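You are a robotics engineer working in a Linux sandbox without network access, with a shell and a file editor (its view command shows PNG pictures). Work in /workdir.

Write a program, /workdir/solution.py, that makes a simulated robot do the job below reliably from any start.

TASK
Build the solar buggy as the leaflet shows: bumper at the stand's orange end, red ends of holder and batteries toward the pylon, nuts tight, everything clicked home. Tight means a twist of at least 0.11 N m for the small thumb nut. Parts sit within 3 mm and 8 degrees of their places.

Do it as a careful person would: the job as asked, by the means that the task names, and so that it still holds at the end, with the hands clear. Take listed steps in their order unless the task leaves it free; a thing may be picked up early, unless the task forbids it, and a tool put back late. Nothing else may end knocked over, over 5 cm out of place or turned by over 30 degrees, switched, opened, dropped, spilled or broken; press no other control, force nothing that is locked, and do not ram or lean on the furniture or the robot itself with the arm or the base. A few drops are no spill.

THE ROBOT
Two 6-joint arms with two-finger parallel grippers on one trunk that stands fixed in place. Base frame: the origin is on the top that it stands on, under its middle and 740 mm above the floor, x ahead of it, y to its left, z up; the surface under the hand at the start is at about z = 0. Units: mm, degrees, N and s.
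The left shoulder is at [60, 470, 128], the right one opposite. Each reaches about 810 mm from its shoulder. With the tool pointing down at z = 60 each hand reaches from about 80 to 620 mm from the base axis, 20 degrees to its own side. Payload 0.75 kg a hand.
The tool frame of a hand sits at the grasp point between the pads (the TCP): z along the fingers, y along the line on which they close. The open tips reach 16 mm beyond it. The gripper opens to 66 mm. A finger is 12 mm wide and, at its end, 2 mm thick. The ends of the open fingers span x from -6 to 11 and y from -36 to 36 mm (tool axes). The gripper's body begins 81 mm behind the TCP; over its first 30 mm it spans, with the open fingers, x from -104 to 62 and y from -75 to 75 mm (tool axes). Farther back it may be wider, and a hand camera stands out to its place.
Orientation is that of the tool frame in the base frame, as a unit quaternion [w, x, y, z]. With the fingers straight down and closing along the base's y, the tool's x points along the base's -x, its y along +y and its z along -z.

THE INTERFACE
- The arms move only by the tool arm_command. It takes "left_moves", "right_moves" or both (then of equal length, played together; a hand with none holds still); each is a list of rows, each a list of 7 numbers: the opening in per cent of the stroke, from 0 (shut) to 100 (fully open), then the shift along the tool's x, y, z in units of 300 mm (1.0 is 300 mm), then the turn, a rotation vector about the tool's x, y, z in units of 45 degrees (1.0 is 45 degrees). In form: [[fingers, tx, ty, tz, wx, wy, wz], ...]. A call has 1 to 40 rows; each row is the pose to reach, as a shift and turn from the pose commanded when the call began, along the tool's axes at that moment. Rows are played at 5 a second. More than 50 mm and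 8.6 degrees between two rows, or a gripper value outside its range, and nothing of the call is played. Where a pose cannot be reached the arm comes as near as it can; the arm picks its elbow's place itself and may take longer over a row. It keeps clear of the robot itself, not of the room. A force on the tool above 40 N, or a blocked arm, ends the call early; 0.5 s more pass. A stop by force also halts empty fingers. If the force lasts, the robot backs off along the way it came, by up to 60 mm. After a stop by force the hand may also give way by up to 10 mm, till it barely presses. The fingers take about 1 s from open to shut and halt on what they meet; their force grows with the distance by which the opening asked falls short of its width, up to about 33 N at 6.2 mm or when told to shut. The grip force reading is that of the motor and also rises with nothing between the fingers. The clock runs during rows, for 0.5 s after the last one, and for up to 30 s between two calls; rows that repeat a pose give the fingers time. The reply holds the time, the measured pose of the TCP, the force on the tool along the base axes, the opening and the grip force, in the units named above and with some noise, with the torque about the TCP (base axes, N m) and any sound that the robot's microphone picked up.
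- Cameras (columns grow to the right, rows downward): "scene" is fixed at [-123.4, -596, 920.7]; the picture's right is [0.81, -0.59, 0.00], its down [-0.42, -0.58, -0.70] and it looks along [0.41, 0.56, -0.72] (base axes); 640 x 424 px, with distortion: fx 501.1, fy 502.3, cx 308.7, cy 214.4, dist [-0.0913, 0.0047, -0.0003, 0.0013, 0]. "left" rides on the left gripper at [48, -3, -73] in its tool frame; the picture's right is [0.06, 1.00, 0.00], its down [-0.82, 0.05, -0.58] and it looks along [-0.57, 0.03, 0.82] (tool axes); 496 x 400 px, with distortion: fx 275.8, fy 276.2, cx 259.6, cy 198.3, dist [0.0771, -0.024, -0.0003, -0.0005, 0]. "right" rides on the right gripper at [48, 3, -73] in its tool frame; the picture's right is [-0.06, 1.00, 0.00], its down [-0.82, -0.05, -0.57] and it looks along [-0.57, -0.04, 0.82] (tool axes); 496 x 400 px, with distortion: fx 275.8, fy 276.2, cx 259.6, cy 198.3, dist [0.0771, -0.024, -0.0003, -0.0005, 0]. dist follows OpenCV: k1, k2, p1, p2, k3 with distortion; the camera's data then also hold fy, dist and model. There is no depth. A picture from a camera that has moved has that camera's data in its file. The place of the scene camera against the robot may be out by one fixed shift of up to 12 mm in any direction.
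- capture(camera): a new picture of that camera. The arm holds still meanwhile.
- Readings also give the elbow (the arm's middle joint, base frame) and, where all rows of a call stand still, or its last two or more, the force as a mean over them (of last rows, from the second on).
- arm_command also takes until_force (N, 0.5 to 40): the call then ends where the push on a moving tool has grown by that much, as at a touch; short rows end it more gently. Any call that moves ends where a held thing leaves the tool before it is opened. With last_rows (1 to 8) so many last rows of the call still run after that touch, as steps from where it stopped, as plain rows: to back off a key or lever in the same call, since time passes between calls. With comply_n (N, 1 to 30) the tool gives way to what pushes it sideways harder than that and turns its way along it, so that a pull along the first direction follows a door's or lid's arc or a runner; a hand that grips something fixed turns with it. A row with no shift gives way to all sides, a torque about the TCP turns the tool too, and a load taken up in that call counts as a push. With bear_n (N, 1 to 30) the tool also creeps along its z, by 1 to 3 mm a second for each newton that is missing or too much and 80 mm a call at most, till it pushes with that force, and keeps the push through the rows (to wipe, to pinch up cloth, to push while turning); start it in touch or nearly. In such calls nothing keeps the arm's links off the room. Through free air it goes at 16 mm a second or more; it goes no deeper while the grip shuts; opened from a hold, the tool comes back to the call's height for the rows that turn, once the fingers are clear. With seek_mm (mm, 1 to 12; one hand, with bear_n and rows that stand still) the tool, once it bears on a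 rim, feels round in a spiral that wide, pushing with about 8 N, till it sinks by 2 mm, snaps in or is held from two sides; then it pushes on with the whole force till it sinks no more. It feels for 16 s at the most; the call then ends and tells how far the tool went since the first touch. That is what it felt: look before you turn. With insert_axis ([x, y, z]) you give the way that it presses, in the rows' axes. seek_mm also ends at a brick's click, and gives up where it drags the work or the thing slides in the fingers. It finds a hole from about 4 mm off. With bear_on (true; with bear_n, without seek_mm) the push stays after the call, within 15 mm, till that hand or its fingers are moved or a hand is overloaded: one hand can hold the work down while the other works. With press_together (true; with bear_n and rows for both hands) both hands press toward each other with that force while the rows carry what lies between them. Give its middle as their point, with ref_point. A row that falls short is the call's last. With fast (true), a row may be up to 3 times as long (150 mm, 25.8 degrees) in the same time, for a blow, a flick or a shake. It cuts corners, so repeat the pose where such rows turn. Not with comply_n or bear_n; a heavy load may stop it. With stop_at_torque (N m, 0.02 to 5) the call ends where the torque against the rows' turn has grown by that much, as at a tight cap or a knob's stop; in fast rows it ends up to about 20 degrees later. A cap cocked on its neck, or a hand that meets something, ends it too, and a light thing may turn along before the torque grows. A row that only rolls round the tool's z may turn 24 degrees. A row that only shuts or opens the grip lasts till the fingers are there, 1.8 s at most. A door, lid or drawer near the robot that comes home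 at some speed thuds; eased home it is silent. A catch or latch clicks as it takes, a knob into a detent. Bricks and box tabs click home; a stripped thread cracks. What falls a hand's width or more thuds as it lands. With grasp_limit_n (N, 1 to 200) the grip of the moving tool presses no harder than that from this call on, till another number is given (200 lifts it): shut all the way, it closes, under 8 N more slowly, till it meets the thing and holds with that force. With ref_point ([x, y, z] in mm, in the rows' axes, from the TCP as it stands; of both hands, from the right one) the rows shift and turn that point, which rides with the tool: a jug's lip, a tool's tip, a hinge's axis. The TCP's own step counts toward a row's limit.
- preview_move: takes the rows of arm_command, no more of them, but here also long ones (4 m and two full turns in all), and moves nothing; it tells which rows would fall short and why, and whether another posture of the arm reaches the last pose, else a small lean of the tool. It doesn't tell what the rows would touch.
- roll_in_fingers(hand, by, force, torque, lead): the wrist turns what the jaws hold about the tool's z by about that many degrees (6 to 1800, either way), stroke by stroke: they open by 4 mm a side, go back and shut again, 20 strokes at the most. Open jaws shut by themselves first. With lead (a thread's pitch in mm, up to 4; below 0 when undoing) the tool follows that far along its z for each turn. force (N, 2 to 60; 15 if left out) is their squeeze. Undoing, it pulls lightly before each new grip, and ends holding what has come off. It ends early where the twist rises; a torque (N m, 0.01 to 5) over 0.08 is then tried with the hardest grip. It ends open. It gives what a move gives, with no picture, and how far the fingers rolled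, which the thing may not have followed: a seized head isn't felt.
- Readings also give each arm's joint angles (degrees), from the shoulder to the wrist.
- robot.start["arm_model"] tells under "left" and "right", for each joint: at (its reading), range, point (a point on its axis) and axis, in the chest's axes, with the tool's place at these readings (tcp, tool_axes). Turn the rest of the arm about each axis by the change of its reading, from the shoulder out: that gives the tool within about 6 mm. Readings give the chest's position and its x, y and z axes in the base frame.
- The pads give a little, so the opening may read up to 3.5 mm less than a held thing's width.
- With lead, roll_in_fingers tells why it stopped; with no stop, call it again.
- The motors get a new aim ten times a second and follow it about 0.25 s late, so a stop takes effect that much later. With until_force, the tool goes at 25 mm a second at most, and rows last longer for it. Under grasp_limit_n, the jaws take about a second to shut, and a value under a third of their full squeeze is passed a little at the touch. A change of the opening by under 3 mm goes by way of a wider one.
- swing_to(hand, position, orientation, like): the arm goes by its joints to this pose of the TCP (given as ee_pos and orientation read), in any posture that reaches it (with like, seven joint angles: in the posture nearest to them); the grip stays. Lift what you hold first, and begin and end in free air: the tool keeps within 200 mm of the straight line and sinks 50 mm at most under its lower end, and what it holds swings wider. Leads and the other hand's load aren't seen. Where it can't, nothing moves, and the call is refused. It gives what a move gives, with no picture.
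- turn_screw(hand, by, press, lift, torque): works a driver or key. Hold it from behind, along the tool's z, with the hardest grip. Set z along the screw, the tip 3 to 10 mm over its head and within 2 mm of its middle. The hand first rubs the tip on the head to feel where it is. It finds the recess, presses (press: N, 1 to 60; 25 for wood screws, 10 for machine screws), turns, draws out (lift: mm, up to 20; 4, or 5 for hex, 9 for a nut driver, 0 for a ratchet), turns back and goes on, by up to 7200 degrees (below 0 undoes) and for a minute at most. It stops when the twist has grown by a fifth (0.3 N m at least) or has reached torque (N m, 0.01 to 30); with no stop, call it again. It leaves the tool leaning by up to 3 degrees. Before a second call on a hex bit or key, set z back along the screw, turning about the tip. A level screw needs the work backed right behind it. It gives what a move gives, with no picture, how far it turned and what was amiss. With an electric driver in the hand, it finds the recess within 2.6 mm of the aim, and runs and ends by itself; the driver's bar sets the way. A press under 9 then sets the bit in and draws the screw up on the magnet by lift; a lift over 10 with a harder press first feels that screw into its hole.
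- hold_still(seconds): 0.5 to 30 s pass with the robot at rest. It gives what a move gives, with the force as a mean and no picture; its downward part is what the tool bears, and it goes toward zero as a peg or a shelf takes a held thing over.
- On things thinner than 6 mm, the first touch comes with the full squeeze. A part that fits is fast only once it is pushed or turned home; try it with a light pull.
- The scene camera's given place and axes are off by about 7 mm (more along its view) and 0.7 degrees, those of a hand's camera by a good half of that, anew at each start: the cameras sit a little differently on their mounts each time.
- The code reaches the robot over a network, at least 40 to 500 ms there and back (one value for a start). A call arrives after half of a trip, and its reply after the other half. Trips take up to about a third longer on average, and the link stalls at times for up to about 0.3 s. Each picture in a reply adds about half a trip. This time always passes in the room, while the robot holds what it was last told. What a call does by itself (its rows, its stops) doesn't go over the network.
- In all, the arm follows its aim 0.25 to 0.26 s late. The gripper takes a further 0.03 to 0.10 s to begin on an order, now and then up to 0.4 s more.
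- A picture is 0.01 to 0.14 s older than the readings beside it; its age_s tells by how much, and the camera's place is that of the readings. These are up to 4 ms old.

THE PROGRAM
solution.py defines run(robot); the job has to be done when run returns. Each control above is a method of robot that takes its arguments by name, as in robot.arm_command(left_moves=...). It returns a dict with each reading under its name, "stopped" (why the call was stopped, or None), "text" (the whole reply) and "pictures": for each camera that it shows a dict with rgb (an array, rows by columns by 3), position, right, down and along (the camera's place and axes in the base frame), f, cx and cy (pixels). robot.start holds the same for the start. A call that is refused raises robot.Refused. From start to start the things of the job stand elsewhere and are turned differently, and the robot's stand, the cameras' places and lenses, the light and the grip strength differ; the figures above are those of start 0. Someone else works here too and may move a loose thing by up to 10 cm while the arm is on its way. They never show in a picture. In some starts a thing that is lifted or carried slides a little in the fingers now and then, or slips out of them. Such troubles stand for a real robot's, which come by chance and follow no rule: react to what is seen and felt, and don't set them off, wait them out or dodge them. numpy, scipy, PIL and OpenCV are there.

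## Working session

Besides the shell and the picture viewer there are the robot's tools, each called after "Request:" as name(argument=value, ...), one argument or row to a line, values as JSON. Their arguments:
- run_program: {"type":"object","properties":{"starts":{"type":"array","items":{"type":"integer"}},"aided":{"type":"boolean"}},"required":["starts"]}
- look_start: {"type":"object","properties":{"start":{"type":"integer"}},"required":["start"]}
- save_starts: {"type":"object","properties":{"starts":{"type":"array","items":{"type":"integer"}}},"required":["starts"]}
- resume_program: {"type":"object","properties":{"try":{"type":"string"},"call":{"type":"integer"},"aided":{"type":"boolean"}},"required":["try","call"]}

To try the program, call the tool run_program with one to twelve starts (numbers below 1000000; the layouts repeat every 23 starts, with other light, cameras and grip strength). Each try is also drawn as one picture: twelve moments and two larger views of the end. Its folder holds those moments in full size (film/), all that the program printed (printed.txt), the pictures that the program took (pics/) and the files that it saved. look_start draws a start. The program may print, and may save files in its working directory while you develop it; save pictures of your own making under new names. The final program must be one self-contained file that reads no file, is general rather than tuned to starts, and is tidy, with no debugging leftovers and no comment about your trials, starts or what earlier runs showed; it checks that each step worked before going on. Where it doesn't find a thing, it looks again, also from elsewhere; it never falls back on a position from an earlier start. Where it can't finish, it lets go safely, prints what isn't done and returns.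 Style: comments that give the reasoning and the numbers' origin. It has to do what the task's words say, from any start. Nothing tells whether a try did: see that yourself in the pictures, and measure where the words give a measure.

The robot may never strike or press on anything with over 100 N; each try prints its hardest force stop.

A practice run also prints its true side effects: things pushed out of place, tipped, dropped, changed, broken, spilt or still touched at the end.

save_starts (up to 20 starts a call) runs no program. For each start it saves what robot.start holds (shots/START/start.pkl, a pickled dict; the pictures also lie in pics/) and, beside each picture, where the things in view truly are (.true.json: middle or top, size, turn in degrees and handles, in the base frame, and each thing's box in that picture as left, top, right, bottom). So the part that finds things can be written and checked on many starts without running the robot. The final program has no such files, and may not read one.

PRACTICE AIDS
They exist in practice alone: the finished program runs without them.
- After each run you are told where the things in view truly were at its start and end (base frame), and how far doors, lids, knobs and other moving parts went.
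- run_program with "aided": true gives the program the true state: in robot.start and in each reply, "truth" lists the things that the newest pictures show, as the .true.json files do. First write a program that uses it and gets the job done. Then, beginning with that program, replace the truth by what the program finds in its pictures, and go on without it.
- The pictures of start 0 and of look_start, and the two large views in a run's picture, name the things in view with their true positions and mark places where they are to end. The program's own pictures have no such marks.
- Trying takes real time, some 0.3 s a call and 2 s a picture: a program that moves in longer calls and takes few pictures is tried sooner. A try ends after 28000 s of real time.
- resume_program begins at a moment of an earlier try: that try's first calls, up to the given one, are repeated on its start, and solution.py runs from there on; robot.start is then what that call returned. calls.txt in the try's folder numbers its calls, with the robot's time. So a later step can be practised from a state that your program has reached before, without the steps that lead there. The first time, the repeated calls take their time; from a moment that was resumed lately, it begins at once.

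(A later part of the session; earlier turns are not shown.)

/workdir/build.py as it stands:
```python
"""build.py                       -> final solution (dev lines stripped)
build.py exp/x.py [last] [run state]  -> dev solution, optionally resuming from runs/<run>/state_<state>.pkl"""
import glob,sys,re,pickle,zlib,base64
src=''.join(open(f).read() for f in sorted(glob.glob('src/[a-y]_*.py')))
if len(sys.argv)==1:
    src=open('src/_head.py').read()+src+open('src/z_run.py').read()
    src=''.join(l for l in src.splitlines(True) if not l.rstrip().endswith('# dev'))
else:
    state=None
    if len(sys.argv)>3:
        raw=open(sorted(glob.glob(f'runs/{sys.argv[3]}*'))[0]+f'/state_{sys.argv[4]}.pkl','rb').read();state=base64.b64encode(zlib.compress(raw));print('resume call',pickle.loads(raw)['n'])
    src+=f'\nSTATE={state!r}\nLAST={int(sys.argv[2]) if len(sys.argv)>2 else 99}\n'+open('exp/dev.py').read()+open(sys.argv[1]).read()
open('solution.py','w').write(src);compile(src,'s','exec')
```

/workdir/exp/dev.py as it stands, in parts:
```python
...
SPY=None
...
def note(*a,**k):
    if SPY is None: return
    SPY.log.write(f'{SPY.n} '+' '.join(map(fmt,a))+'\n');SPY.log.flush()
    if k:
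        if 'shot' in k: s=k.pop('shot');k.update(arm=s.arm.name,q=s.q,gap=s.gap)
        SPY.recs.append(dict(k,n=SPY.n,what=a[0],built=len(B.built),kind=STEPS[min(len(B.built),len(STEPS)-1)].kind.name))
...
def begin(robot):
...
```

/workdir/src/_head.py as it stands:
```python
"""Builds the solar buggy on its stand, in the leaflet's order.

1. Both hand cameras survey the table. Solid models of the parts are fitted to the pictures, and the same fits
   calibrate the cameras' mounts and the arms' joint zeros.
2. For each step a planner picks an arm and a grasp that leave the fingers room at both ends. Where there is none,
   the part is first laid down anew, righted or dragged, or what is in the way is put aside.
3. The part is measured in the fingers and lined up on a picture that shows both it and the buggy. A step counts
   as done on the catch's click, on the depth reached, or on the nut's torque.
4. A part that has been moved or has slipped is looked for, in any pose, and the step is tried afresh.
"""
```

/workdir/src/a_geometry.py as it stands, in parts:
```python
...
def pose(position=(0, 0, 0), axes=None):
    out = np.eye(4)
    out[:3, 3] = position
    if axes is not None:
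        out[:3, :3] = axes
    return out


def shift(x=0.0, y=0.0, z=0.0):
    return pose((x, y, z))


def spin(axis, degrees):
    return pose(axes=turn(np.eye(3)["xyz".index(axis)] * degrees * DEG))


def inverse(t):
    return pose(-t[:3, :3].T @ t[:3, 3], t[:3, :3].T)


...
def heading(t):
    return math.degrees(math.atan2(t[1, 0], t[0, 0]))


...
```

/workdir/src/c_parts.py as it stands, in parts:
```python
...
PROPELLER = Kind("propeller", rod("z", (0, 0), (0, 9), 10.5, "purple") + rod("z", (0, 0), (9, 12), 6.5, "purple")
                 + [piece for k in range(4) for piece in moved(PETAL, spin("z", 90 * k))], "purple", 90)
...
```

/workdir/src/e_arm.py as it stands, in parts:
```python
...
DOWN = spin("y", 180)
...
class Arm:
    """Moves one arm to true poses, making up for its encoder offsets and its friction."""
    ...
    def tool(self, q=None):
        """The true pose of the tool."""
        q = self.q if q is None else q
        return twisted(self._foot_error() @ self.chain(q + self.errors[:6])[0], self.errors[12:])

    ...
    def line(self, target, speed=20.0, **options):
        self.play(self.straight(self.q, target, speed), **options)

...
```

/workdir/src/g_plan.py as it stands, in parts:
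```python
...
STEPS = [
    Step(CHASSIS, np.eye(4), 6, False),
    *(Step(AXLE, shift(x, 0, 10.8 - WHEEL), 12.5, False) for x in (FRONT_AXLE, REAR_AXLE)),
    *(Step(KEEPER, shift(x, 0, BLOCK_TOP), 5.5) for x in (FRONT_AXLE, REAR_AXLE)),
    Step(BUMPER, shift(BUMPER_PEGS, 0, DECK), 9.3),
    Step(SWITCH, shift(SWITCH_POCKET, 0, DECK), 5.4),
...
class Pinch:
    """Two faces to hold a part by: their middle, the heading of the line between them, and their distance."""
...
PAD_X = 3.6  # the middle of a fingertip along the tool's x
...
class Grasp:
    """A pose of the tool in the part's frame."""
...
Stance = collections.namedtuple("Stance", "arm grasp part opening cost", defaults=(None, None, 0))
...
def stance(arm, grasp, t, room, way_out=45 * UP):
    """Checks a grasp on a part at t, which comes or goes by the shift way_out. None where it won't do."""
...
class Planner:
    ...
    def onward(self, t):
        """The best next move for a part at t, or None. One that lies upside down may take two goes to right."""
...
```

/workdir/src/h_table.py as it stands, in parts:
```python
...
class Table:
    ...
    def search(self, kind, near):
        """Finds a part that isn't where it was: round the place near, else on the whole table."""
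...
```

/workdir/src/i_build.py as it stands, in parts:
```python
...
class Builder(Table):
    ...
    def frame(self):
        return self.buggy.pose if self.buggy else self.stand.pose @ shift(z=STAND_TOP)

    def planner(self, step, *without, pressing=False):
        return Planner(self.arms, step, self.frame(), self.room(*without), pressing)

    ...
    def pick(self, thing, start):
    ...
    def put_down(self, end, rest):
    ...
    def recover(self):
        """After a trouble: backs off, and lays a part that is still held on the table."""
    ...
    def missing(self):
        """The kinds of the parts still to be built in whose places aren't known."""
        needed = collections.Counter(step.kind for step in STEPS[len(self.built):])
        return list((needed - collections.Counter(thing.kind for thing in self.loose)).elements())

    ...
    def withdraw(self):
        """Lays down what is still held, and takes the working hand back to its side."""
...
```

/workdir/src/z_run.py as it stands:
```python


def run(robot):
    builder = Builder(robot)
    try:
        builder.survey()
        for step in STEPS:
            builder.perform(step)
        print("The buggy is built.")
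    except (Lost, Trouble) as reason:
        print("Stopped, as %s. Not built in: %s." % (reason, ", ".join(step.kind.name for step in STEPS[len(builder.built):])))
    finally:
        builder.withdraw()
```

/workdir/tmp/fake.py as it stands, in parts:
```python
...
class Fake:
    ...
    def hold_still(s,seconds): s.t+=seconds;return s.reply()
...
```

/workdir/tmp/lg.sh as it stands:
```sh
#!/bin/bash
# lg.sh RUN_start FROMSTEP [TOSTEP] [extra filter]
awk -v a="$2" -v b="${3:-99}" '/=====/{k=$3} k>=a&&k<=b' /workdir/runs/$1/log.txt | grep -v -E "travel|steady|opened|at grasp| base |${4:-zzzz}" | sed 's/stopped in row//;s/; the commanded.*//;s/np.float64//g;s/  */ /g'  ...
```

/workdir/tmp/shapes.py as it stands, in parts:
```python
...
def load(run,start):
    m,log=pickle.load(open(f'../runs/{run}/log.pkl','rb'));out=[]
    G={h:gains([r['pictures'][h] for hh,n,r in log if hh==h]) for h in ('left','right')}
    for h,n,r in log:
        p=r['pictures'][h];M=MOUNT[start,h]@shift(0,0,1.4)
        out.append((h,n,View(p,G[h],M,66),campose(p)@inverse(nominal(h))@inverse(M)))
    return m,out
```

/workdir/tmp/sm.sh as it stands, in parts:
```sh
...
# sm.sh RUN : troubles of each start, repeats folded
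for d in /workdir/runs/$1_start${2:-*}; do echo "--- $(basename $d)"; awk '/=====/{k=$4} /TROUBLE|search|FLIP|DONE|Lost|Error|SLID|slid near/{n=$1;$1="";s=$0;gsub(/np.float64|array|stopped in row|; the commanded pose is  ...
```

View /workdir/tmp/m.png

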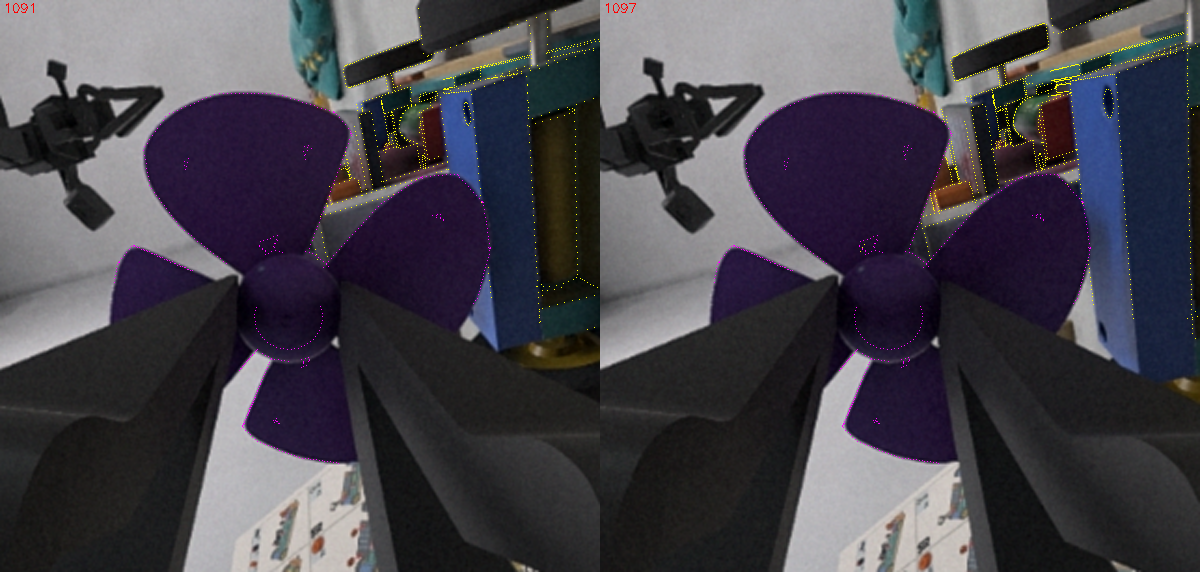

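```bash
cd /workdir; python3 - <<'E'
import json,glob
f=sorted(glob.glob('shots/0/pics/*true.json'))[0];d=json.load(open(f));print(type(d));t=d if isinstance(d,list) else d.get('things',d)
print([x for x in t if 'prop' in x['name'] or 'motor' in x['name']])
E
cat src/f_world.py | sed -n 1,140p
```

```text
<class 'dict'>
[{'name': 'buggy motor', 'centre': [310.0, -315.0, 8.0], 'size': [20.0, 15.0, 40.0], 'yaw': -155.0, 'tilt': 90, 'foot_top_z': [0.0, 15.0]}]


# --------------------------------------------------------------------- world
# Where things lie and how the arms are out of true is worked out together, from
# all pictures that show things at rest.

FLAT = [0, 1, 5]  # the parts of a twist that are free on the table: x, y and heading
SHOT_SPREAD = spread(1.0, 0.3)  # what is left of an arm's error once it is calibrated


class Thing:
    """Something of a kind at a pose in the base frame; rest is how it lies on the table, or None if it doesn't."""

    def __init__(self, kind, t, rest="as laid out"):
        self.kind, self.solid, self.pose = kind, kind.solid, t
        self.rest = kind.laid_out if rest == "as laid out" else rest

    def spread(self, mm, degrees):
        """Covariance of its twist: on the table it is free mainly along that."""
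        if self.rest:
            turned = carry_twist(pose(axes=self.pose[:3, :3]))
            return turned @ spread([mm, mm, 1.5], [0.5, 0.5, degrees]) @ turned.T
        centred = carry_twist(pose(-self.solid.middle))
        return centred @ spread(mm, degrees) @ centred.T

    def centre(self):
        return apply(self.pose, self.solid.middle)


def shows(name, paints, upward):
    """Which faces show a paint. White stands out from the table only on those that the light falls on."""
    return (paints == PAINT_INDEX[name]) & ((upward > 0.6) | (name != "white"))


class Shot:
    """A hand camera's picture, with the joint angles that it was taken at."""

    def __init__(self, arm, q, gap, picture):
        self.arm, self.q, self.gap = arm, q, gap
        self.view = View(picture, arm.gains, inverse(arm.mount), gap)
        self.twist = np.zeros(6)
        self.sightings = []
        self.n = SPY and SPY.n  # dev

    def tool(self):
        return twisted(self.arm.tool(self.q), self.twist)

    def camera(self):
        return self.tool() @ self.arm.mount

    def project(self, points):
        """Pixels of points in the base frame, and which of them are in view."""
        seen = apply(inverse(self.camera()), points)
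        pixels = self.view.pixels(seen)
        return pixels, self.view.is_free(pixels) & (np.abs(seen[..., :2]).max(-1) < 1.1 * seen[..., 2])

    def share_in_view(self, thing):
        corners = apply(thing.pose, (thing.solid.corners + 0.2 * thing.solid.middle) / 1.2)
        return self.project(corners)[1].mean()

    def scene(self, things, near=None):
        """The things as seen from this camera; with near, only those in line with that one."""
        to_camera = inverse(self.camera())

        def overlaps(a, b):
            to_a, to_b = apply(to_camera, a.centre()), apply(to_camera, b.centre())
            sizes = a.solid.radius / np.linalg.norm(to_a) + b.solid.radius / np.linalg.norm(to_b)
            return a is not b and angle_between(to_a, to_b) * DEG < 1.2 * sizes
        return [(thing.solid, to_camera @ thing.pose) for thing in things if near is None or overlaps(thing, near)]

    def covered(self, things, margin=2, paint=None):
        """Mask of the pixels that these things take up, or those pieces of them that can show a paint."""
        mask = np.zeros_like(self.view.free)
        for solid, t in self.scene(things):
            chosen = np.isin(solid.paints, [PAINT_INDEX[paint], PAINT_INDEX["print"]]) if paint else slice(None)
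            for corners in apply(t, solid.corners).reshape(-1, 8, 3)[chosen]:
                if corners[:, 2].min() > 10:
                    cv2.fillConvexPoly(mask, cv2.convexHull(self.view.pixels(corners).round().astype(np.int32)), 1)
        return cv2.dilate(mask, np.ones((2 * margin + 1,) * 2, np.uint8)) > 0

    def on_plane(self, pixels, z):
        """Where the pixels' rays meet the level plane at z, and the area there that each covers."""
        camera, rays = self.camera(), self.view.rays(pixels)
        down = np.maximum(-(rays @ camera[2, :3]), 0.05)
        reach = (camera[2, 3] - z) / down
        return apply(camera, rays * reach[:, None]), (reach / self.view.focal[0]) ** 2 * rays[:, 2] ** 3 / down

    def window(self, solid, t, margin=3, most=900):
        """An even sample of the free pixels around a solid."""
        corners = self.view.pixels(apply(t, solid.corners))
        low = np.maximum(corners.min(0) - margin, 0).astype(int)
        high = np.minimum(corners.max(0) + margin, self.view.free.shape[::-1]).astype(int)
        step = max(1, math.ceil(math.sqrt(np.prod(np.maximum(high - low, 0)) / most)))
        v, u = (k.ravel() for k in np.mgrid[low[1]:max(high[1], low[1]):step, low[0]:max(high[0], low[0]):step])
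        free = self.view.free[v, u] > 0
        return u[free], v[free]

    def colour_match(self, kind, t, others=()):
        """How well the kind's paints at t (in the camera) cover the pixels of their colours, 0 to 1."""
        u, v = self.window(kind.solid, t, 4)
        if not len(u):
            return 0.0
        _, paint, normal, owner = cast([(kind.solid, t), *others], self.view.rays(np.c_[u, v]))
        both = either = 0
        for name in kind.colours:
            drawn = (owner == 0) & shows(name, paint, normal @ self.camera()[2, :3])
            seen = self.view.matches(name)[v, u] & (owner <= 0)
            both, either = both + (drawn & seen).sum(), either + (drawn | seen).sum()
        return both / (either + 1)

    def sight(self, thing, others, mm=3.0, degrees=3.0):
        """Fits a thing that lies within some mm and degrees of its pose."""
        t, scene = inverse(self.camera()) @ thing.pose, self.scene(others, thing)
        reach = min(1.5 + 2 * mm * self.view.focal[0] / np.linalg.norm(apply(t, thing.solid.middle)), 16)
        found = fit(self.view, thing.solid, t, thing.spread(mm, degrees), reach, scene)
        found.likeness = found.quality * self.colour_match(thing.kind, found.pose, scene) ** 0.5
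        return found


@functools.lru_cache(None)
def key_face(kind):
    """Middle and area of a laid-out part's first colour as seen from straight above."""
    solid = kind.solid
    step, eye = max(0.5, solid.radius / 40), 5000 * UP
    x, y = np.meshgrid(*(np.arange(solid.low[k] + step / 2, solid.high[k], step) for k in (0, 1)))
    rays = unit(np.c_[x.ravel(), y.ravel(), 0 * x.ravel()] - eye)
    depth, paint, _ = solid.cast(eye, rays)
    keyed = np.isfinite(depth) & (paint == PAINT_INDEX[kind.colours[0]])
    return apply(kind.laid_out.pose, (eye + rays[keyed] * depth[keyed, None]).mean(0)), keyed.sum() * step ** 2


def on_the_table(point):
    """The part of the table that the arms can reach."""
    return 30 < point[0] < 740 and abs(point[1]) < 620


def guesses(shot, kind, mask):
    """For each patch in a mask of the first colour: (overlap, thing) for poses that would cover it, best first."""
    joined = cv2.morphologyEx(mask.astype(np.uint8), cv2.MORPH_CLOSE, np.ones((3, 3), np.uint8))
    count, labels, stats, _ = cv2.connectedComponentsWithStats(joined)
```

```bash
cd /workdir; W=150 tmp/lg.sh 030_start10 18 19 "candidate|hover" | cut -c1-140; grep -h grip_force runs/030_start10/raw.txt | sort | uniq -c | sort -k3 -n | tail -2;  grep -h grip_force runs/030_start35/raw.txt | sort | uniq -c | sort -k3 -n | tail -1; grep -h grip_force runs/030_start28/raw.txt | sort | uniq -c | sort -k3 -n | tail -1
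```

```text
817 ===== 18 propeller t 1729 real 1491
817 plan propeller right 0.00 13.66 [ 158.9 -329.59] [ 130. -100.] 33 33 [0. 0.] [ 3.18 1.69 24.4 ]
827 shut 19.80 21 [-1.5 0.32 0.86]
829 in hand [0.69 0.69 0.69 0.5 0.39] 161 [-0.55 0.08 0.04] [-0.21 0.4 -3.54]
829 carry [46. 44. 44. 44. 44. 44. 46.]
833 put down [-0.84 -0.63 -0.94]
836 plan propeller left seat 2.85 [131.03 -99.48] [286.19 130.15] 33 33 [10. 87.] [ 5.34 2.84 23.56]
848 shut 19.80 21 [ 2.02 -0.45 -0.17]
849 ! 7 (left hand): the held thing left the tool
849 TROUBLE 7 (left hand): the held thing left the tool
869 search propeller 0.85 (array([ 133., -119., 6.]), 0, True)
869 plan propeller left seat 3.03 [ 132.78 -119.29] [286.19 130.15] 33 33 [10. 87.] [ 2.84 -5.34 23.56]
883 shut 19.80 21 [ 1.35 -0.71 -0.4 ]
885 in hand [0.69 0.69 0.7 0.62 0.71] 220 [-0.14 -0.1 -0.53] [-0.49 0.98 -5.36]
888 ! thud 2 (left hand): the held thing left the tool
888 TROUBLE 2 (left hand): the held thing left the tool
950 search propeller 0.83 (array([459., -51., 6.]), 0, True)
950 plan propeller right 0.00 13.13 [459.46 -51.06] [ 130. -100.] 33 33 [0. 0.] [-1.69 3.18 24.4 ]
960 shut 19.80 21 [-1.04 -0.02 0.67]
962 in hand [0.68 0.68 0.68 0.46 0.35] 160 [-0.41 0.02 -0.11] [ 0.04 0.62 -3.88]
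962 carry [65. 48. 44. 44. 44. 44. 46.]
963 ! 9 (right hand): the held thing left the tool
963 TROUBLE 9 (right hand): the held thing left the tool
980 search propeller 0.83 (array([ 359., -123., 6.]), 0, True)
980 plan propeller right 0.00 12.60 [ 359. -122.76] [ 130. -100.] 33 33 [0. 0.] [-3.18 -1.69 24.4 ]
989 shut 19.80 21 [ 0.04 -0.29 0.86]
991 in hand [0.66 0.65 0.65 0.44 0.34] 155 [0.08 0.14 0.11] [ 0.98 0.11 -4.73]
991 carry [45. 45. 44. 44. 44. 44. 46.]
995 put down [-0.83 1.5 -1.33]
998 plan propeller left seat 2.84 [129.35 -98.27] [286.19 130.15] 33 33 [10. 87.] [-5.34 -2.84 23.56]
1009 shut 19.50 21 [ 1.92 0.39 -1.28]
1010 ! 4 (left hand): the held thing left the tool
1010 TROUBLE 4 (left hand): the held thing left the tool
1030 search propeller 0.85 (array([ 131., -107., 6.]), 0, True)
1030 plan propeller left seat 2.85 [ 131.32 -106.53] [286.19 130.15] 33 33 [10. 87.] [ 5.34 2.84 23.56]
1040 shut 19.80 21 [ 2.51 0.68 -0.31]
1041 ! 5 (left hand): the held thing left the tool
1041 TROUBLE 5 (left hand): the held thing left the tool
1061 search propeller 0.85 (array([ 130., -115., 6.]), 0, True)
1061 plan propeller left seat 2.97 [ 130.25 -115.34] [286.19 130.15] 33 33 [10. 87.] [ 0.49 -0.92 24.81]
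1072 shut 19.80 21 [-2.23 -0.9 0.37]
1074 in hand [0.64 0.45 0.6 0.53 0.37] 184 [-1.22 0.45 -0.05] [ 1.94 -0.5 -5.42]
1074 carry [ 47. 60. 107. 96. 121. 159. 129.]
1080 off [-0.65 10.08 -0.21] [ 0.04 -0.32 0.01]
1081 in [ 0.9 3.05 -0.79] [-5.5 14.3 3.8] 19.80 
1082 ! pop 12 (left hand): it sank and bears again, or is held from two sides
1082 sought [ -5.35 -12.1 -4.73] [0.3 2.8 0.1] 19.80 pop
1083 pressed [ -5.23 -12.47 -6.41] [-3.2 12.2 5.8] 19.80 pop
1090 TROUBLE the propeller isn't where it was [294.22 193.57 95.58]
1107 search propeller 0.60 (array([284., 132., 69.]), 106, False)
1107 TROUBLE the propeller can't be gripped as it seems to lie [282.02 91.13 163.27]
1124 search propeller 0.61 (array([284., 132., 69.]), 106, False)
1124 TROUBLE the propeller can't be gripped as it seems to lie [282.59 90.98 163.7 ]
1141 search propeller 0.61 (array([284., 132., 69.]), 107, False)
1141 TROUBLE the propeller can't be gripped as it seems to lie [282.79 91.93 163.57]
1141 Traceback (most recent call last):
 File "solution.py", line 2678, in run
 b.perform(step);save(len(b.built))
 ~~~~~~~~~^^^^^^
 File "solution.py", line 2567, in perform
 raise Lost("the %s couldn't be fitted" % step.kind.name)
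<run_path>.Lost: the propeller couldn't be fitted

      1 right_grip_force: 33.7
      1 right_grip_force: 33.8
      1 left_grip_force: 34.1
      1 left_grip_force: 22.0
```

```bash
cd /workdir; for d in runs/0[0-3][0-9]_*; do [ -f $d/log.txt ] || continue; grep -q "= 18 prop" $d/log.txt || continue; g=$(grep -h grip_force $d/raw.txt | awk '{print $2}' | sort -n | tail -1); awk -v d=$(basename $d) -v g=$g '/=====/{k=$4} / shut /{if(k=="propeller")p++;else o++} /TROUBLE.*(left the tool|left the fingers)/{if(k=="propeller")pd++;else od++} /SLID|slid near/{if(k=="propeller")ps++;else os++} END{print d,"grip",g,"ordinary",o+0,od+0,os+0,"prop",p+0,pd+0,ps+0}' $d/log.txt; done;  W=150 tmp/lg.sh 030_start35 18 19 "candidate|hover" | cut -c1-120; W=150 tmp/lg.sh 030_start25 18 19 "candidate|hover" | cut -c1-120
```

```text
020_start3 grip 33.8 ordinary 6 0 4 prop 3 1 0
025_start3 grip 33.4 ordinary 1 0 0 prop 1 1 0
028_start9 grip 33.8 ordinary 5 0 0 prop 2 0 0
029_start1 grip 29.9 ordinary 21 0 0 prop 2 0 0
029_start13 grip 26.8 ordinary 20 0 0 prop 3 1 0
029_start17 grip 33.9 ordinary 23 0 10 prop 2 0 0
029_start7 grip 33.8 ordinary 20 0 0 prop 2 0 0
030_start10 grip 33.8 ordinary 21 1 1 prop 8 5 0
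030_start14 grip 33.7 ordinary 20 0 0 prop 2 0 0
030_start25 grip 33.8 ordinary 28 1 0 prop 3 1 0
030_start28 grip 22.0 ordinary 29 0 2 prop 2 0 0
030_start35 grip 34.1 ordinary 30 1 1 prop 5 4 0
030_start42 grip 29.8 ordinary 30 1 4 prop 0 0 0
1191 ===== 18 propeller t 3071 real 2339
1191 plan propeller right 0.00 12.25 [ 532.26 -314.14] [170. -20.] 33 33 [0. 0.] [-3.18 -1.69 24.4 ]
1202 shut 19.80 21 [-0.66 1.55 1.23]
1204 in hand [0.7 0.71 0.7 0.59 0.61] 171 [0.28 0.01 0.48] [-0.38 0.45 -3.36]
1204 carry [44. 44. 44. 44. 44. 44. 46.]
1205 ! 5 (right hand): the held thing left the tool
1205 TROUBLE 5 (right hand): the held thing left the tool
1222 search propeller 0.86 (array([ 472., -310., 6.]), 0, True)
1222 plan propeller right 0.00 12.18 [ 471.72 -309.74] [170. -20.] 33 33 [0. 0.] [ 1.69 -3.18 24.4 ]
1232 shut 19.80 21 [0.92 0.51 1.1 ]
1234 in hand [0.7 0.68 0.68 0.5 0.68] 174 [ 0.1 -0.08 0.21] [ 0.63 -0.02 -4.9 ]
1234 carry [44. 44. 44. 44. 44. 44. 46.]
1238 put down [ 1.21 -0.03 -1.05]
1241 plan propeller left seat 2.42 [168.97 -19.23] [336.69 77.15] 33 33 [10. 85.] [ 5.34 2.84 23.56]
1251 shut 19.80 21 [ 0.67 -1.76 -0.04]
1252 ! 5 (left hand): the held thing left the tool
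1252 TROUBLE 5 (left hand): the held thing left the tool
1270 search propeller 0.85 (array([168., -25., 6.]), 0, True)
1270 plan propeller left seat 2.43 [168.24 -25.24] [336.69 77.15] 33 33 [10. 85.] [-2.84 5.34 23.56]
1280 shut 19.80 21 [ 1.37 -0.9 0.26]
1282 in hand [0.68 0.7 0.71 0.47 0.67] 169 [ 1.04 -0.07 -0.25] [-1.75 1.61 -3.82]
1282 carry [ 46. 52. 61. 67. 63. 80. 112.]
1283 ! 7 (left hand): the held thing left the tool
1283 TROUBLE 7 (left hand): the held thing left the tool
1303 search propeller 0.82 (array([130., 37., 6.]), 0, True)
1303 plan propeller left seat 2.39 [129.81 37.17] [336.69 77.15] 33 33 [10. 85.] [ 2.84 -5.34 23.56]
1313 shut 19.80 21 [ 1.21 -0.82 0.56]
1315 in hand [0.66 0.43 0.45 0.35 0.65] 170 [ 1.15 -0.06 0.04] [-1.55 1.9 -5.03]
1315 carry [ 46. 56. 91. 70. 71. 85. 112.]
1316 ! 22 (left hand): the held thing left the tool
1316 TROUBLE 22 (left hand): the held thing left the tool
1333 search propeller 0.71 (array([228., 165., 7.]), 180, False)
1333 TROUBLE the propeller can't be gripped as it seems to lie [224.51 117.31 107.27]
1350 search propeller 0.73 (array([228., 165., 7.]), 180, False)
1350 TROUBLE the propeller can't be gripped as it seems to lie [224.01 117.32 109.12]
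1367 search propeller 0.74 (array([228., 165., 7.]), 180, False)
1367 TROUBLE the propeller can't be gripped as it seems to lie [223.63 115.95 108.11]
1384 search propeller 0.75 (array([228., 165., 7.]), 180, False)
1384 TROUBLE the propeller can't be gripped as it seems to lie [223.86 116.76 106.37]
1401 search propeller 0.75 (array([228., 165., 7.]), 180, False)
1401 TROUBLE the propeller can't be gripped as it seems to lie [226.39 117.52 106.39]
1418 search propeller 0.73 (array([228., 165., 7.]), 180, False)
1418 TROUBLE the propeller can't be gripped as it seems to lie [224.64 116.12 108.38]
1435 search propeller 0.74 (array([228., 165., 7.]), 180, False)
1435 TROUBLE the propeller can't be gripped as it seems to lie [223.56 116.62 108.16]
1435 Traceback (most recent call last):
 File "solution.py", line 2678, in run
 b.perform(step);save(len(b.built))
 ~~~~~~~~~^^^^^^
 File "solution.py", line 2567, in perform
 raise Lost("the %s couldn't be fitted" % step.kind.name)
<run_path>.Lost: the propeller couldn't be fitted

1135 ===== 18 propeller t 3035 real 2254
1135 plan propeller right 0.00 12.48 [ 464.74 -386.27] [ 130. -100.] 33 33 [0. 0.] [ 1.69 -3.18 24.4 ]
1144 shut 19.60 21 [0.28 0.46 0.91]
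1146 in hand [0.65 0.62 0.63 0.36 0.34] 222 [0.17 0.02 0.43] [ 0.12 0.23 -4.85]
1146 carry [45. 45. 44. 44. 44. 44. 46.]
1150 put down [-1.91 0.86 -2.05]
1153 plan propeller left seat 2.70 [130.57 -97.74] [288.74 76.78] 33 33 [10. 87.] [ 2.84 -5.34 23.56]
1165 shut 20.00 21 [ 3.02 -1.48 -0.21]
1166 ! 5 (left hand): the held thing left the tool
1166 TROUBLE 5 (left hand): the held thing left the tool
1186 search propeller 0.84 (array([ 132., -109., 6.]), 0, True)
1186 plan propeller left seat 2.73 [ 132.21 -109.39] [288.74 76.78] 33 33 [10. 87.] [ 5.34 2.84 23.56]
1200 shut 19.60 21 [2.76 0.16 0.12]
1202 in hand [0.36 0.59 0.63 0.4 0.59] 219 [ 2.32 -0.32 -0.19] [-1.36 2.49 -5.37]
1202 carry [ 46. 56. 83. 125. 142. 154. 123.]
1210 off [ 0.02 11.89 -0.15] [0.04 0.19 0.01]
1211 in [-0.32 -0.16 0.94] [-2.3 4.5 2.2] 19.60 
1212 ! snap 
1212 pressed [-0.62 -1.82 0.4 ] [-2.9 12.4 6.1] 19.60 snap
1216 DONE t 3262 real 2409 MB 328
```

```bash
cd /workdir; for d in runs/029_* runs/030_*; do awk -v d=$(basename $d) '/=====/{k=$4} k=="propeller" && /plan/{a=$4;l=$0;sub(/.* 33 33 /,"",l);sub(/\].*/,"",l)} k=="propeller" && /at grasp/{g=$0;sub(/.*grasp/,"",g)} k=="propeller" && / shut /{if(s)print s;x=$0;sub(/.* 21 /,"",x);s=d" "a" "l" |"g" "$3" "x} k=="propeller" && /TROUBLE.*left the/{s=s" DROP"} END{if(s)print s}' $d/log.txt; done | sed 's/  */ /g'; cat exp/flip.py
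```

```text
029_start1 right [0. 0. | [-1.27 0.1 1.52] 19.70 [-1.3 0.63 1.34]
029_start1 left [10. 85. | [-0.03 -0.92 0.82] 19.70 [ 1.89 -1.31 0.79]
029_start13 right [0. 0. | [-0.35 0.58 1.5 ] 19.80 [-1.46 0.43 1.09]
029_start13 left [10. 85. | [-0.06 1.03 0.97] 19.80 [ 1.39 -0.04 0.2 ] DROP
029_start13 left [10. 85. | [ 0.27 -0.22 0.91] 19.80 [ 0.98 -1.2 0.78]
029_start17 right [0. 0. | [-0.43 0.71 1.53] 19.80 [-0.74 -0.2 1.24]
029_start17 left [ 0. 90. | [-0.59 1.62 0.97] 19.80 [-0.48 1.22 0.86]
029_start7 right [0. 0. | [-0.77 0.62 1.58] 19.80 [-0.98 -0.26 1.02]
029_start7 left [10. 87. | [0.49 1.06 0.49] 19.80 [2.14 0.29 0.82]
030_start10 right [0. 0. | [-1.08 0.58 1.19] 19.80 [-1.5 0.32 0.86]
030_start10 left [10. 87. | [1.21 0.25 0.14] 19.80 [ 2.02 -0.45 -0.17] DROP
030_start10 left [10. 87. | [ 1.36 -1.29 0.5 ] 19.80 [ 1.35 -0.71 -0.4 ] DROP
030_start10 right [0. 0. | [-1.76 0.05 1.39] 19.80 [-1.04 -0.02 0.67] DROP
030_start10 right [0. 0. | [-0.14 0. 1.21] 19.80 [ 0.04 -0.29 0.86]
030_start10 left [10. 87. | [ 0.74 0.59 -0.47] 19.50 [ 1.92 0.39 -1.28] DROP
030_start10 left [10. 87. | [1.63 0.64 0.6 ] 19.80 [ 2.51 0.68 -0.31] DROP
030_start10 left [10. 87. | [-1.74 -1.31 0.68] 19.80 [-2.23 -0.9 0.37]
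030_start14 right [0. 0. | [-0.08 0.76 1.21] 20.00 [-0.66 0.72 0.74]
030_start14 left [10. 87. | [1.1 0.72 0.44] 19.60 [ 1.39 -0.44 -0.05]
030_start25 right [0. 0. | [0.72 1.17 1.09] 19.60 [0.28 0.46 0.91]
030_start25 left [10. 87. | [ 1.24 -1.25 -0.17] 20.00 [ 3.02 -1.48 -0.21] DROP
030_start25 left [10. 87. | [2.42 0.69 0.23] 19.60 [2.76 0.16 0.12]
030_start28 right [0. 0. | [2.31 0.62 0.81] 19.90 [1.12 0.94 0.22]
030_start28 left [10. 87. | [0.26 0.65 0.16] 19.90 [ 2. -1.02 0.19]
030_start35 right [0. 0. | [-0.62 1.26 1.53] 19.80 [-0.66 1.55 1.23] DROP
030_start35 right [0. 0. | [0.59 0.24 1.02] 19.80 [0.92 0.51 1.1 ]
030_start35 left [10. 85. | [-0.41 -0.1 0.21] 19.80 [ 0.67 -1.76 -0.04] DROP
030_start35 left [10. 85. | [ 0.86 -0.6 0.67] 19.80 [ 1.37 -0.9 0.26] DROP
030_start35 left [10. 85. | [ 0.78 -0.4 0.81] 19.80 [ 1.21 -0.82 0.56] DROP
import os
def tipped_rest(kind,down):
    return [r for r in kind.rests if r.stable and -r.pose[2,:3]@down>0.95][0]
X,Y,Zd=(1,0,0),(0,1,0),(0,0,1)
FLIPS={23+5:[(KEEPER,[X,Zd]),(BUMPER,[X]),(SWITCH,[Y])],
       23+12:[(SWITCH,[X,Zd]),(HOLDER,[X]),(SPACER,[X]),(NUT,[X,Zd])],
       23+2:[(HOLDER,[X,Zd]),(NUT,[X]),(PYLON,[X]),(CLIP,[X])],
       23+19:[(CLIP,[X,Zd]),(PYLON,[Y]),(PANEL,[(0,0,-1)]),(PROPELLER,None)]}
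def flip(b,kind,downs):
    step=next(s for s in STEPS if s.kind is kind);thing=min([t for t in b.loose if t.kind is kind],key=lambda t:t.pose[0,3])
    for down in downs or [None]*3:
        rest=tipped_rest(kind,down) if down else kind.rests[0];P=b.planner(step,thing)
        if down: rest=Rest(rest.pose,0)
        move=P.stopover(thing.pose,rest) or down and cheapest_move([P.stopover(thing.pose,Rest(kind.set_down(unit(np.array(down)*np.cos(a*DEG)-thing.pose[2,:3]*np.sin(a*DEG))),0)) for a in (10,20,30)])
        note('FLIP',kind.name,down,bool(move) and (move.cost,move.end.part[:3,3].round()))
        if not move: return
        b.pick(thing,move.start)
        if down: b.put_down(move.end,move.goal)
        else:
            arm=b.busy;P=move.end.part[:3,3]+[0,0,110]
            tools=[pose(P)@spin('z',a)@spin('y',l)@DOWN@spin('z',f) for a in range(0,360,20) for l in (100,95,90) for f in (0,180)]
            tools=[t for t in tools if arm.margin(arm.roughly(t))>3 and b.room().hand_clearance(t,30,30)>20]
            b.travel(arm,min(tools,key=lambda t:-t[2,2]),b.load.points());arm.grip(50);b.load=None;b.last_seen=P
        b.search(kind,b.last_seen);thing=b.loose[-1]
        if not down and thing.pose[2,2]<0: return
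def prepare(b):
    start=int(os.getcwd().split('start')[-1]) if 'start' in os.getcwd() else 0
    for kind,downs in FLIPS.get(start,[]):
        try: flip(b,kind,downs)
        except Trouble as t:
            note('FLIP TROUBLE',t);b.recover()
            for k in b.missing(): b.search(k,b.last_seen)
    save(0)
def run(robot):
    b=None
    try:
        b=begin(robot)
        if 'prepare' in globals(): prepare(b)
        for step in STEPS[len(b.built):LAST]:
            note('=====',len(b.built),step.kind.name,'t',round(SPY.t),'real',round(time.time()-SPY.t0))
            b.perform(step);save(len(b.built))
        import resource;note('DONE','t',round(SPY.t),'real',round(time.time()-SPY.t0),'MB',resource.getrusage(0).ru_maxrss//1024)
    except Exception:
        note(traceback.format_exc()[-900:]);pickle.dump(SPY.recs,open('recs.pkl','wb'))
    if b: b.withdraw()
```

```bash
cd /workdir; cat > exp/prop2.py <<'E'
def run(robot):
    b=begin(robot);step=STEPS[-1]
    thing=[t for t in b.loose if t.kind is PROPELLER][0]
    try:
        P=b.planner(step,thing);mv=P.onward(thing.pose);b.pick(thing,mv.start);b.put_down(mv.end,mv.goal)
    except Trouble as t:
        note('TROUBLE',t);b.recover()
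    variants=[(0,28,200),(0,28,10),(0,23,200),(0,23,10)]
    g0=Arm.grip
    for i in range(24):
        lean,hp,force=variants[i%4]
        Arm.grip=lambda s,o,**k:g0(s,o,**({'grasp_limit_n':force} if k else {}))
        try:
            for k in b.missing(): b.search(k,b.last_seen)
            thing=[t for t in b.loose if t.kind is PROPELLER][0]
            if thing.pose[2,2]<0.5: note('UPSIDE');break
            room=b.room(thing);opts=[]
            for arm in b.arms[:1]:
                for yaw in range(0,360,90):
                    pin=Pinch((0,0,10),hp+yaw,21);g=Grasp(PROPELLER,pin,pin.frame@spin('y',lean)@DOWN@shift(-PAD_X,0,1.6-16),0);g.fits=True
                    s=stance(arm,g,thing.pose,room)
                    if s: opts.append(s)
            if not opts: note('no stance');break
            s=min(opts,key=lambda s:s.cost);home=thing.pose.copy()
            b.pick(thing,s);arm=b.busy;L=b.load
            rel=inverse(L.pose)@shift(PAD_X,0,16)
            note('VAR',(lean,hp,force),'tip',rel[:3,3],'head',round((heading(rel)+90)%90),'gap',arm.gap)
            t0=arm.tool()
            arm.line(shift(60,0,10)@t0,28);arm.line(t0,28);SPY.hold_still(seconds=8)
            b.put_down(Stance(arm,s.grasp,home,33),PROPELLER.rests[0]);note('OK',(lean,hp,force))
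        except Trouble as t:
            note('DROP',(lean,hp,force),t);b.recover()
    b.withdraw()
E
python3 build.py exp/prop2.py
```

```text
(no output)
```

Request:
run_program(
  starts=[14,7,10,35],
)

```text
start 14: the program ran to its end; ended at 159 s after 70 calls; force stops 0; side effects: none; picture: runs/031_start14/film.png
truly, at the start (base frame, mm): buggy chassis middle [405.0, 40.0, 28.0], turned -90.0 degrees; wheel axle middle [138.0, -17.0, 22.0], turned 35.0 degrees; wheel axle middle [386.0, 227.0, 22.0], turned 151.0 degrees; panel spacer middle [192.0, 188.0, 18.0], turned -161.0 degrees; panel spacer middle [236.0, -205.0, 18.0], turned 136.0 degrees; roof panel middle [450.0, -155.0, 14.0], turned -86.0 degrees; buggy motor middle [239.0, -141.0, 8.0], turned -178.0 degrees; axle keeper middle [162.0, 129.0, 5.0], turned -177.0 degrees; axle keeper middle [279.0, 231.0, 5.0], turned 87.0 degrees; bumper middle [358.0, 337.0, 7.0], turned -150.0 degrees; twin cell holder middle [540.0, 317.0, 9.0], turned 121.0 degrees; solar battery middle [427.0, 376.0, 11.0], turned -175.0 degrees; solar battery middle [166.0, 306.0, 7.0], turned 71.0 degrees; switch block middle [82.0, -246.0, 9.0], turned 46.0 degrees; small thumb nut middle [217.0, -44.0, 7.0], turned -100.0 degrees; small thumb nut middle [224.0, -85.0, 7.0], turned -113.0 degrees
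truly, at the end (base frame, mm): buggy chassis middle [405.0, 40.0, 28.0], turned -90.0 degrees; wheel axle middle [138.0, -17.0, 22.0], turned 35.0 degrees; wheel axle middle [386.0, 227.0, 22.0], turned 151.0 degrees; panel spacer middle [192.0, 188.0, 18.0], turned -161.0 degrees; panel spacer middle [236.0, -205.0, 18.0], turned 136.0 degrees; roof panel middle [450.0, -155.0, 14.0], turned -86.0 degrees; buggy motor middle [239.0, -141.0, 8.0], turned -178.0 degrees; axle keeper middle [162.0, 129.0, 5.0], turned -177.0 degrees; axle keeper middle [279.0, 231.0, 5.0], turned 87.0 degrees; bumper middle [358.0, 337.0, 7.0], turned -150.0 degrees; twin cell holder middle [540.0, 317.0, 9.0], turned 121.0 degrees; solar battery middle [427.0, 376.0, 11.0], turned -175.0 degrees; solar battery middle [166.0, 306.0, 7.0], turned 71.0 degrees; switch block middle [82.0, -246.0, 9.0], turned 46.0 degrees; small thumb nut middle [217.0, -44.0, 7.0], turned -100.0 degrees; small thumb nut middle [224.0, -85.0, 7.0], turned -113.0 degrees

start 7: the program ran to its end; ended at 152 s after 70 calls; force stops 0; side effects: none; picture: runs/031_start7/film.png
truly, at the start (base frame, mm): buggy chassis middle [444.0, 67.0, 28.0], turned -96.0 degrees; wheel axle middle [213.0, 73.0, 22.0], turned 140.0 degrees; wheel axle middle [266.0, 361.0, 22.0], turned -5.0 degrees; panel spacer middle [524.0, -203.0, 18.0], turned -175.0 degrees; panel spacer middle [363.0, -273.0, 18.0], turned 64.0 degrees; roof panel middle [465.0, -168.0, 14.0], turned -92.0 degrees; buggy motor middle [287.0, -90.0, 8.0], turned -149.0 degrees; axle keeper middle [132.0, 306.0, 5.0], turned -145.0 degrees; axle keeper middle [646.0, 338.0, 5.0], turned -110.0 degrees; bumper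 middle [479.0, 280.0, 7.0], turned -60.0 degrees; twin cell holder middle [376.0, 265.0, 9.0], turned -74.0 degrees; solar battery middle [394.0, 370.0, 7.0], turned 86.0 degrees; solar battery middle [509.0, 170.0, 7.0], turned -88.0 degrees; switch block middle [216.0, -39.0, 9.0], turned 7.0 degrees; small thumb nut middle [297.0, -147.0, 7.0], turned 137.0 degrees; small thumb nut middle [397.0, -232.0, 7.0], turned -32.0 degrees
truly, at the end (base frame, mm): buggy chassis middle [444.0, 67.0, 28.0], turned -96.0 degrees; wheel axle middle [213.0, 73.0, 22.0], turned 140.0 degrees; wheel axle middle [266.0, 361.0, 22.0], turned -5.0 degrees; panel spacer middle [524.0, -203.0, 18.0], turned -175.0 degrees; panel spacer middle [363.0, -273.0, 18.0], turned 64.0 degrees; roof panel middle [465.0, -168.0, 14.0], turned -92.0 degrees; buggy motor middle [287.0, -90.0, 8.0], turned -149.0 degrees; axle keeper middle [132.0, 306.0, 5.0], turned -145.0 degrees; axle keeper middle [646.0, 338.0, 5.0], turned -110.0 degrees; bumper middle [479.0, 280.0, 7.0], turned -60.0 degrees; twin cell holder middle [376.0, 265.0, 9.0], turned -74.0 degrees; solar battery middle [394.0, 370.0, 7.0], turned 86.0 degrees; solar battery middle [509.0, 170.0, 7.0], turned -88.0 degrees; switch block middle [216.0, -39.0, 9.0], turned 7.0 degrees; small thumb nut middle [297.0, -147.0, 7.0], turned 137.0 degrees; small thumb nut middle [397.0, -232.0, 7.0], turned -32.0 degrees

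start 10: the program ran to its end; ended at 158 s after 72 calls; force stops 0; side effects: none; picture: runs/031_start10/film.png
truly, at the start (base frame, mm): buggy chassis middle [383.0, 55.0, 28.0], turned -98.0 degrees; wheel axle middle [203.0, -21.0, 22.0], turned -145.0 degrees; wheel axle middle [138.0, 85.0, 22.0], turned 84.0 degrees; panel spacer middle [204.0, -110.0, 18.0], turned -27.0 degrees; panel spacer middle [521.0, -300.0, 18.0], turned -156.0 degrees; roof panel middle [441.0, -153.0, 14.0], turned -94.0 degrees; buggy motor middle [373.0, -225.0, 8.0], turned 150.0 degrees; axle keeper middle [246.0, 333.0, 5.0], turned 127.0 degrees; axle keeper middle [188.0, 182.0, 5.0], turned 152.0 degrees; bumper middle [267.0, 252.0, 7.0], turned 86.0 degrees; twin cell holder middle [393.0, 245.0, 9.0], turned -67.0 degrees; solar battery middle [467.0, 131.0, 7.0], turned 107.0 degrees; solar battery middle [323.0, 228.0, 7.0], turned 96.0 degrees; switch block middle [411.0, -386.0, 9.0], turned -125.0 degrees; small thumb nut middle [246.0, -151.0, 7.0], turned -166.0 degrees; small thumb nut middle [241.0, -250.0, 7.0], turned 51.0 degrees
truly, at the end (base frame, mm): buggy chassis middle [383.0, 55.0, 28.0], turned -98.0 degrees; wheel axle middle [203.0, -21.0, 22.0], turned -145.0 degrees; wheel axle middle [138.0, 85.0, 22.0], turned 84.0 degrees; panel spacer middle [204.0, -110.0, 18.0], turned -27.0 degrees; panel spacer middle [521.0, -300.0, 18.0], turned -156.0 degrees; roof panel middle [441.0, -153.0, 14.0], turned -94.0 degrees; buggy motor middle [373.0, -225.0, 8.0], turned 150.0 degrees; axle keeper middle [246.0, 333.0, 5.0], turned 127.0 degrees; axle keeper middle [188.0, 182.0, 5.0], turned 152.0 degrees; bumper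 middle [267.0, 252.0, 7.0], turned 86.0 degrees; twin cell holder middle [393.0, 245.0, 9.0], turned -67.0 degrees; solar battery middle [323.0, 228.0, 7.0], turned 96.0 degrees; switch block middle [411.0, -386.0, 9.0], turned -125.0 degrees; small thumb nut middle [246.0, -151.0, 7.0], turned -166.0 degrees; small thumb nut middle [241.0, -250.0, 7.0], turned 51.0 degrees; motor pylon middle [348.0, -153.0, 34.0], turned 7.0 degrees

start 35: the program ran to its end; ended at 1556 s after 623 calls; force stops 0; side effects: none; picture: runs/031_start35/film.png
truly, at the start (base frame, mm): buggy chassis middle [462.0, -9.0, 28.0], turned -89.0 degrees; wheel axle middle [183.0, 72.0, 22.0], turned 91.0 degrees; wheel axle middle [119.0, 181.0, 22.0], turned -108.0 degrees; panel spacer middle [362.0, -269.0, 18.0], turned -145.0 degrees; roof panel middle [480.0, -199.0, 14.0], turned -91.0 degrees; buggy motor middle [367.0, -319.0, 8.0], turned -174.0 degrees; axle keeper middle [325.0, 183.0, 5.0], turned -172.0 degrees; axle keeper middle [288.0, 293.0, 5.0], turned -154.0 degrees; bumper middle [352.0, 277.0, 7.0], turned -16.0 degrees; twin cell holder middle [472.0, 164.0, 9.0], turned 90.0 degrees; solar battery middle [630.0, 350.0, 7.0], turned 93.0 degrees; solar battery middle [136.0, 269.0, 7.0], turned 59.0 degrees; small thumb nut middle [247.0, -181.0, 7.0], turned -99.0 degrees; small thumb nut middle [403.0, -258.0, 7.0], turned -164.0 degrees; motor pylon middle [400.0, -177.0, 34.0], turned -167.0 degrees; saddle clip middle [481.0, -386.0, 10.0], turned -92.0 degrees
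truly, at the end (base frame, mm): buggy chassis middle [462.0, -9.0, 28.0], turned -89.0 degrees; wheel axle middle [183.0, 72.0, 22.0], turned 91.0 degrees; wheel axle middle [119.0, 181.0, 22.0], turned -108.0 degrees; panel spacer middle [181.0, -126.0, 18.0], turned -2.0 degrees; panel spacer middle [362.0, -269.0, 18.0], turned -145.0 degrees; roof panel middle [480.0, -199.0, 14.0], turned -91.0 degrees; buggy motor middle [367.0, -319.0, 8.0], turned -174.0 degrees; axle keeper middle [325.0, 183.0, 5.0], turned -172.0 degrees; axle keeper middle [288.0, 293.0, 5.0], turned -154.0 degrees; bumper middle [352.0, 277.0, 7.0], turned -16.0 degrees; twin cell holder middle [472.0, 164.0, 9.0], turned 90.0 degrees; solar battery middle [630.0, 350.0, 7.0], turned 93.0 degrees; solar battery middle [136.0, 269.0, 7.0], turned 59.0 degrees; switch block middle [217.0, -122.0, 9.0], turned 155.0 degrees; small thumb nut middle [247.0, -181.0, 7.0], turned -99.0 degrees; small thumb nut middle [403.0, -258.0, 7.0], turned -164.0 degrees
```

```bash
cd /workdir; tail -n 3 runs/031_start14/log.txt | cut -c1-200; grep -E "VAR|DROP|OK|stance|UPS" runs/031_start35/log.txt | sed 's/stopped in row//;s/(left hand): the held thing left the tool.*//;s/  */ /g' | awk '/VAR/{printf "%s ",$0;next}{print}' | cut -c1-110
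```

```text
69 search propeller 0.84 (array([ 440., -323.,    6.]), 0, True)
69 no stance
69 travel 1 -0.10
86 VAR (0, 28, 200) tip [0.44 0.07 7.8 ] head 23 gap 19.80 96 OK (0, 28, 200)
107 VAR (0, 28, 10) tip [1.17 0.43 8.05] head 25 gap 20.50 117 OK (0, 28, 10)
129 VAR (0, 23, 200) tip [-0.12 -0.18 7.64] head 21 gap 19.80 139 OK (0, 23, 200)
152 VAR (0, 23, 10) tip [-0.19 -0.23 7.6 ] head 20 gap 20.50 162 OK (0, 23, 10)
173 VAR (0, 28, 200) tip [ 0.07 -0.08 7.63] head 23 gap 19.80 183 OK (0, 28, 200)
194 VAR (0, 28, 10) tip [ 0.21 -0.03 7.52] head 22 gap 20.10 204 OK (0, 28, 10)
217 VAR (0, 23, 200) tip [ 0.07 -0.11 7.73] head 22 gap 19.80 227 OK (0, 23, 200)
240 VAR (0, 23, 10) tip [0.52 0.05 7.83] head 23 gap 20.10 250 OK (0, 23, 10)
264 VAR (0, 28, 200) tip [0.24 0.03 7.72] head 22 gap 19.80 274 OK (0, 28, 200)
286 VAR (0, 28, 10) tip [ 0.17 -0.03 7.72] head 23 gap 20.10 296 OK (0, 28, 10)
307 VAR (0, 23, 200) tip [ 0.06 -0.11 7.71] head 22 gap 19.80 317 OK (0, 23, 200)
330 VAR (0, 23, 10) tip [-0.11 -0.19 7.47] head 20 gap 20.50 340 OK (0, 23, 10)
352 VAR (0, 28, 200) tip [0.36 0. 8.04] head 23 gap 19.80 362 OK (0, 28, 200)
372 VAR (0, 28, 10) tip [-0.06 -0.11 7.71] head 23 gap 20.10 382 OK (0, 28, 10)
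397 VAR (0, 23, 200) tip [ 0.12 -0.09 7.8 ] head 22 gap 19.80 407 OK (0, 23, 200)
417 VAR (0, 23, 10) tip [ 0.06 -0.03 7.6 ] head 20 gap 20.50 427 OK (0, 23, 10)
439 VAR (0, 28, 200) tip [-0.02 -0.14 7.73] head 22 gap 19.80 449 OK (0, 28, 200)
460 VAR (0, 28, 10) tip [-0.11 -0.15 7.68] head 23 gap 20.10 462 DROP (0, 28, 10) 7 
493 VAR (0, 23, 200) tip [0.29 0.04 7.73] head 22 gap 19.80 503 OK (0, 23, 200)
516 VAR (0, 23, 10) tip [ 0.01 -0.01 7.77] head 21 gap 20.10 526 OK (0, 23, 10)
536 VAR (0, 28, 200) tip [0.81 0.33 7.95] head 24 gap 19.80 546 OK (0, 28, 200)
560 VAR (0, 28, 10) tip [0.19 0.01 7.76] head 22 gap 20.10 570 OK (0, 28, 10)
582 DROP (0, 23, 200) the fingers missed the propeller
612 VAR (0, 23, 10) tip [-0.07 0.24 7.62] head 21 gap 20.50 622 OK (0, 23, 10)
```

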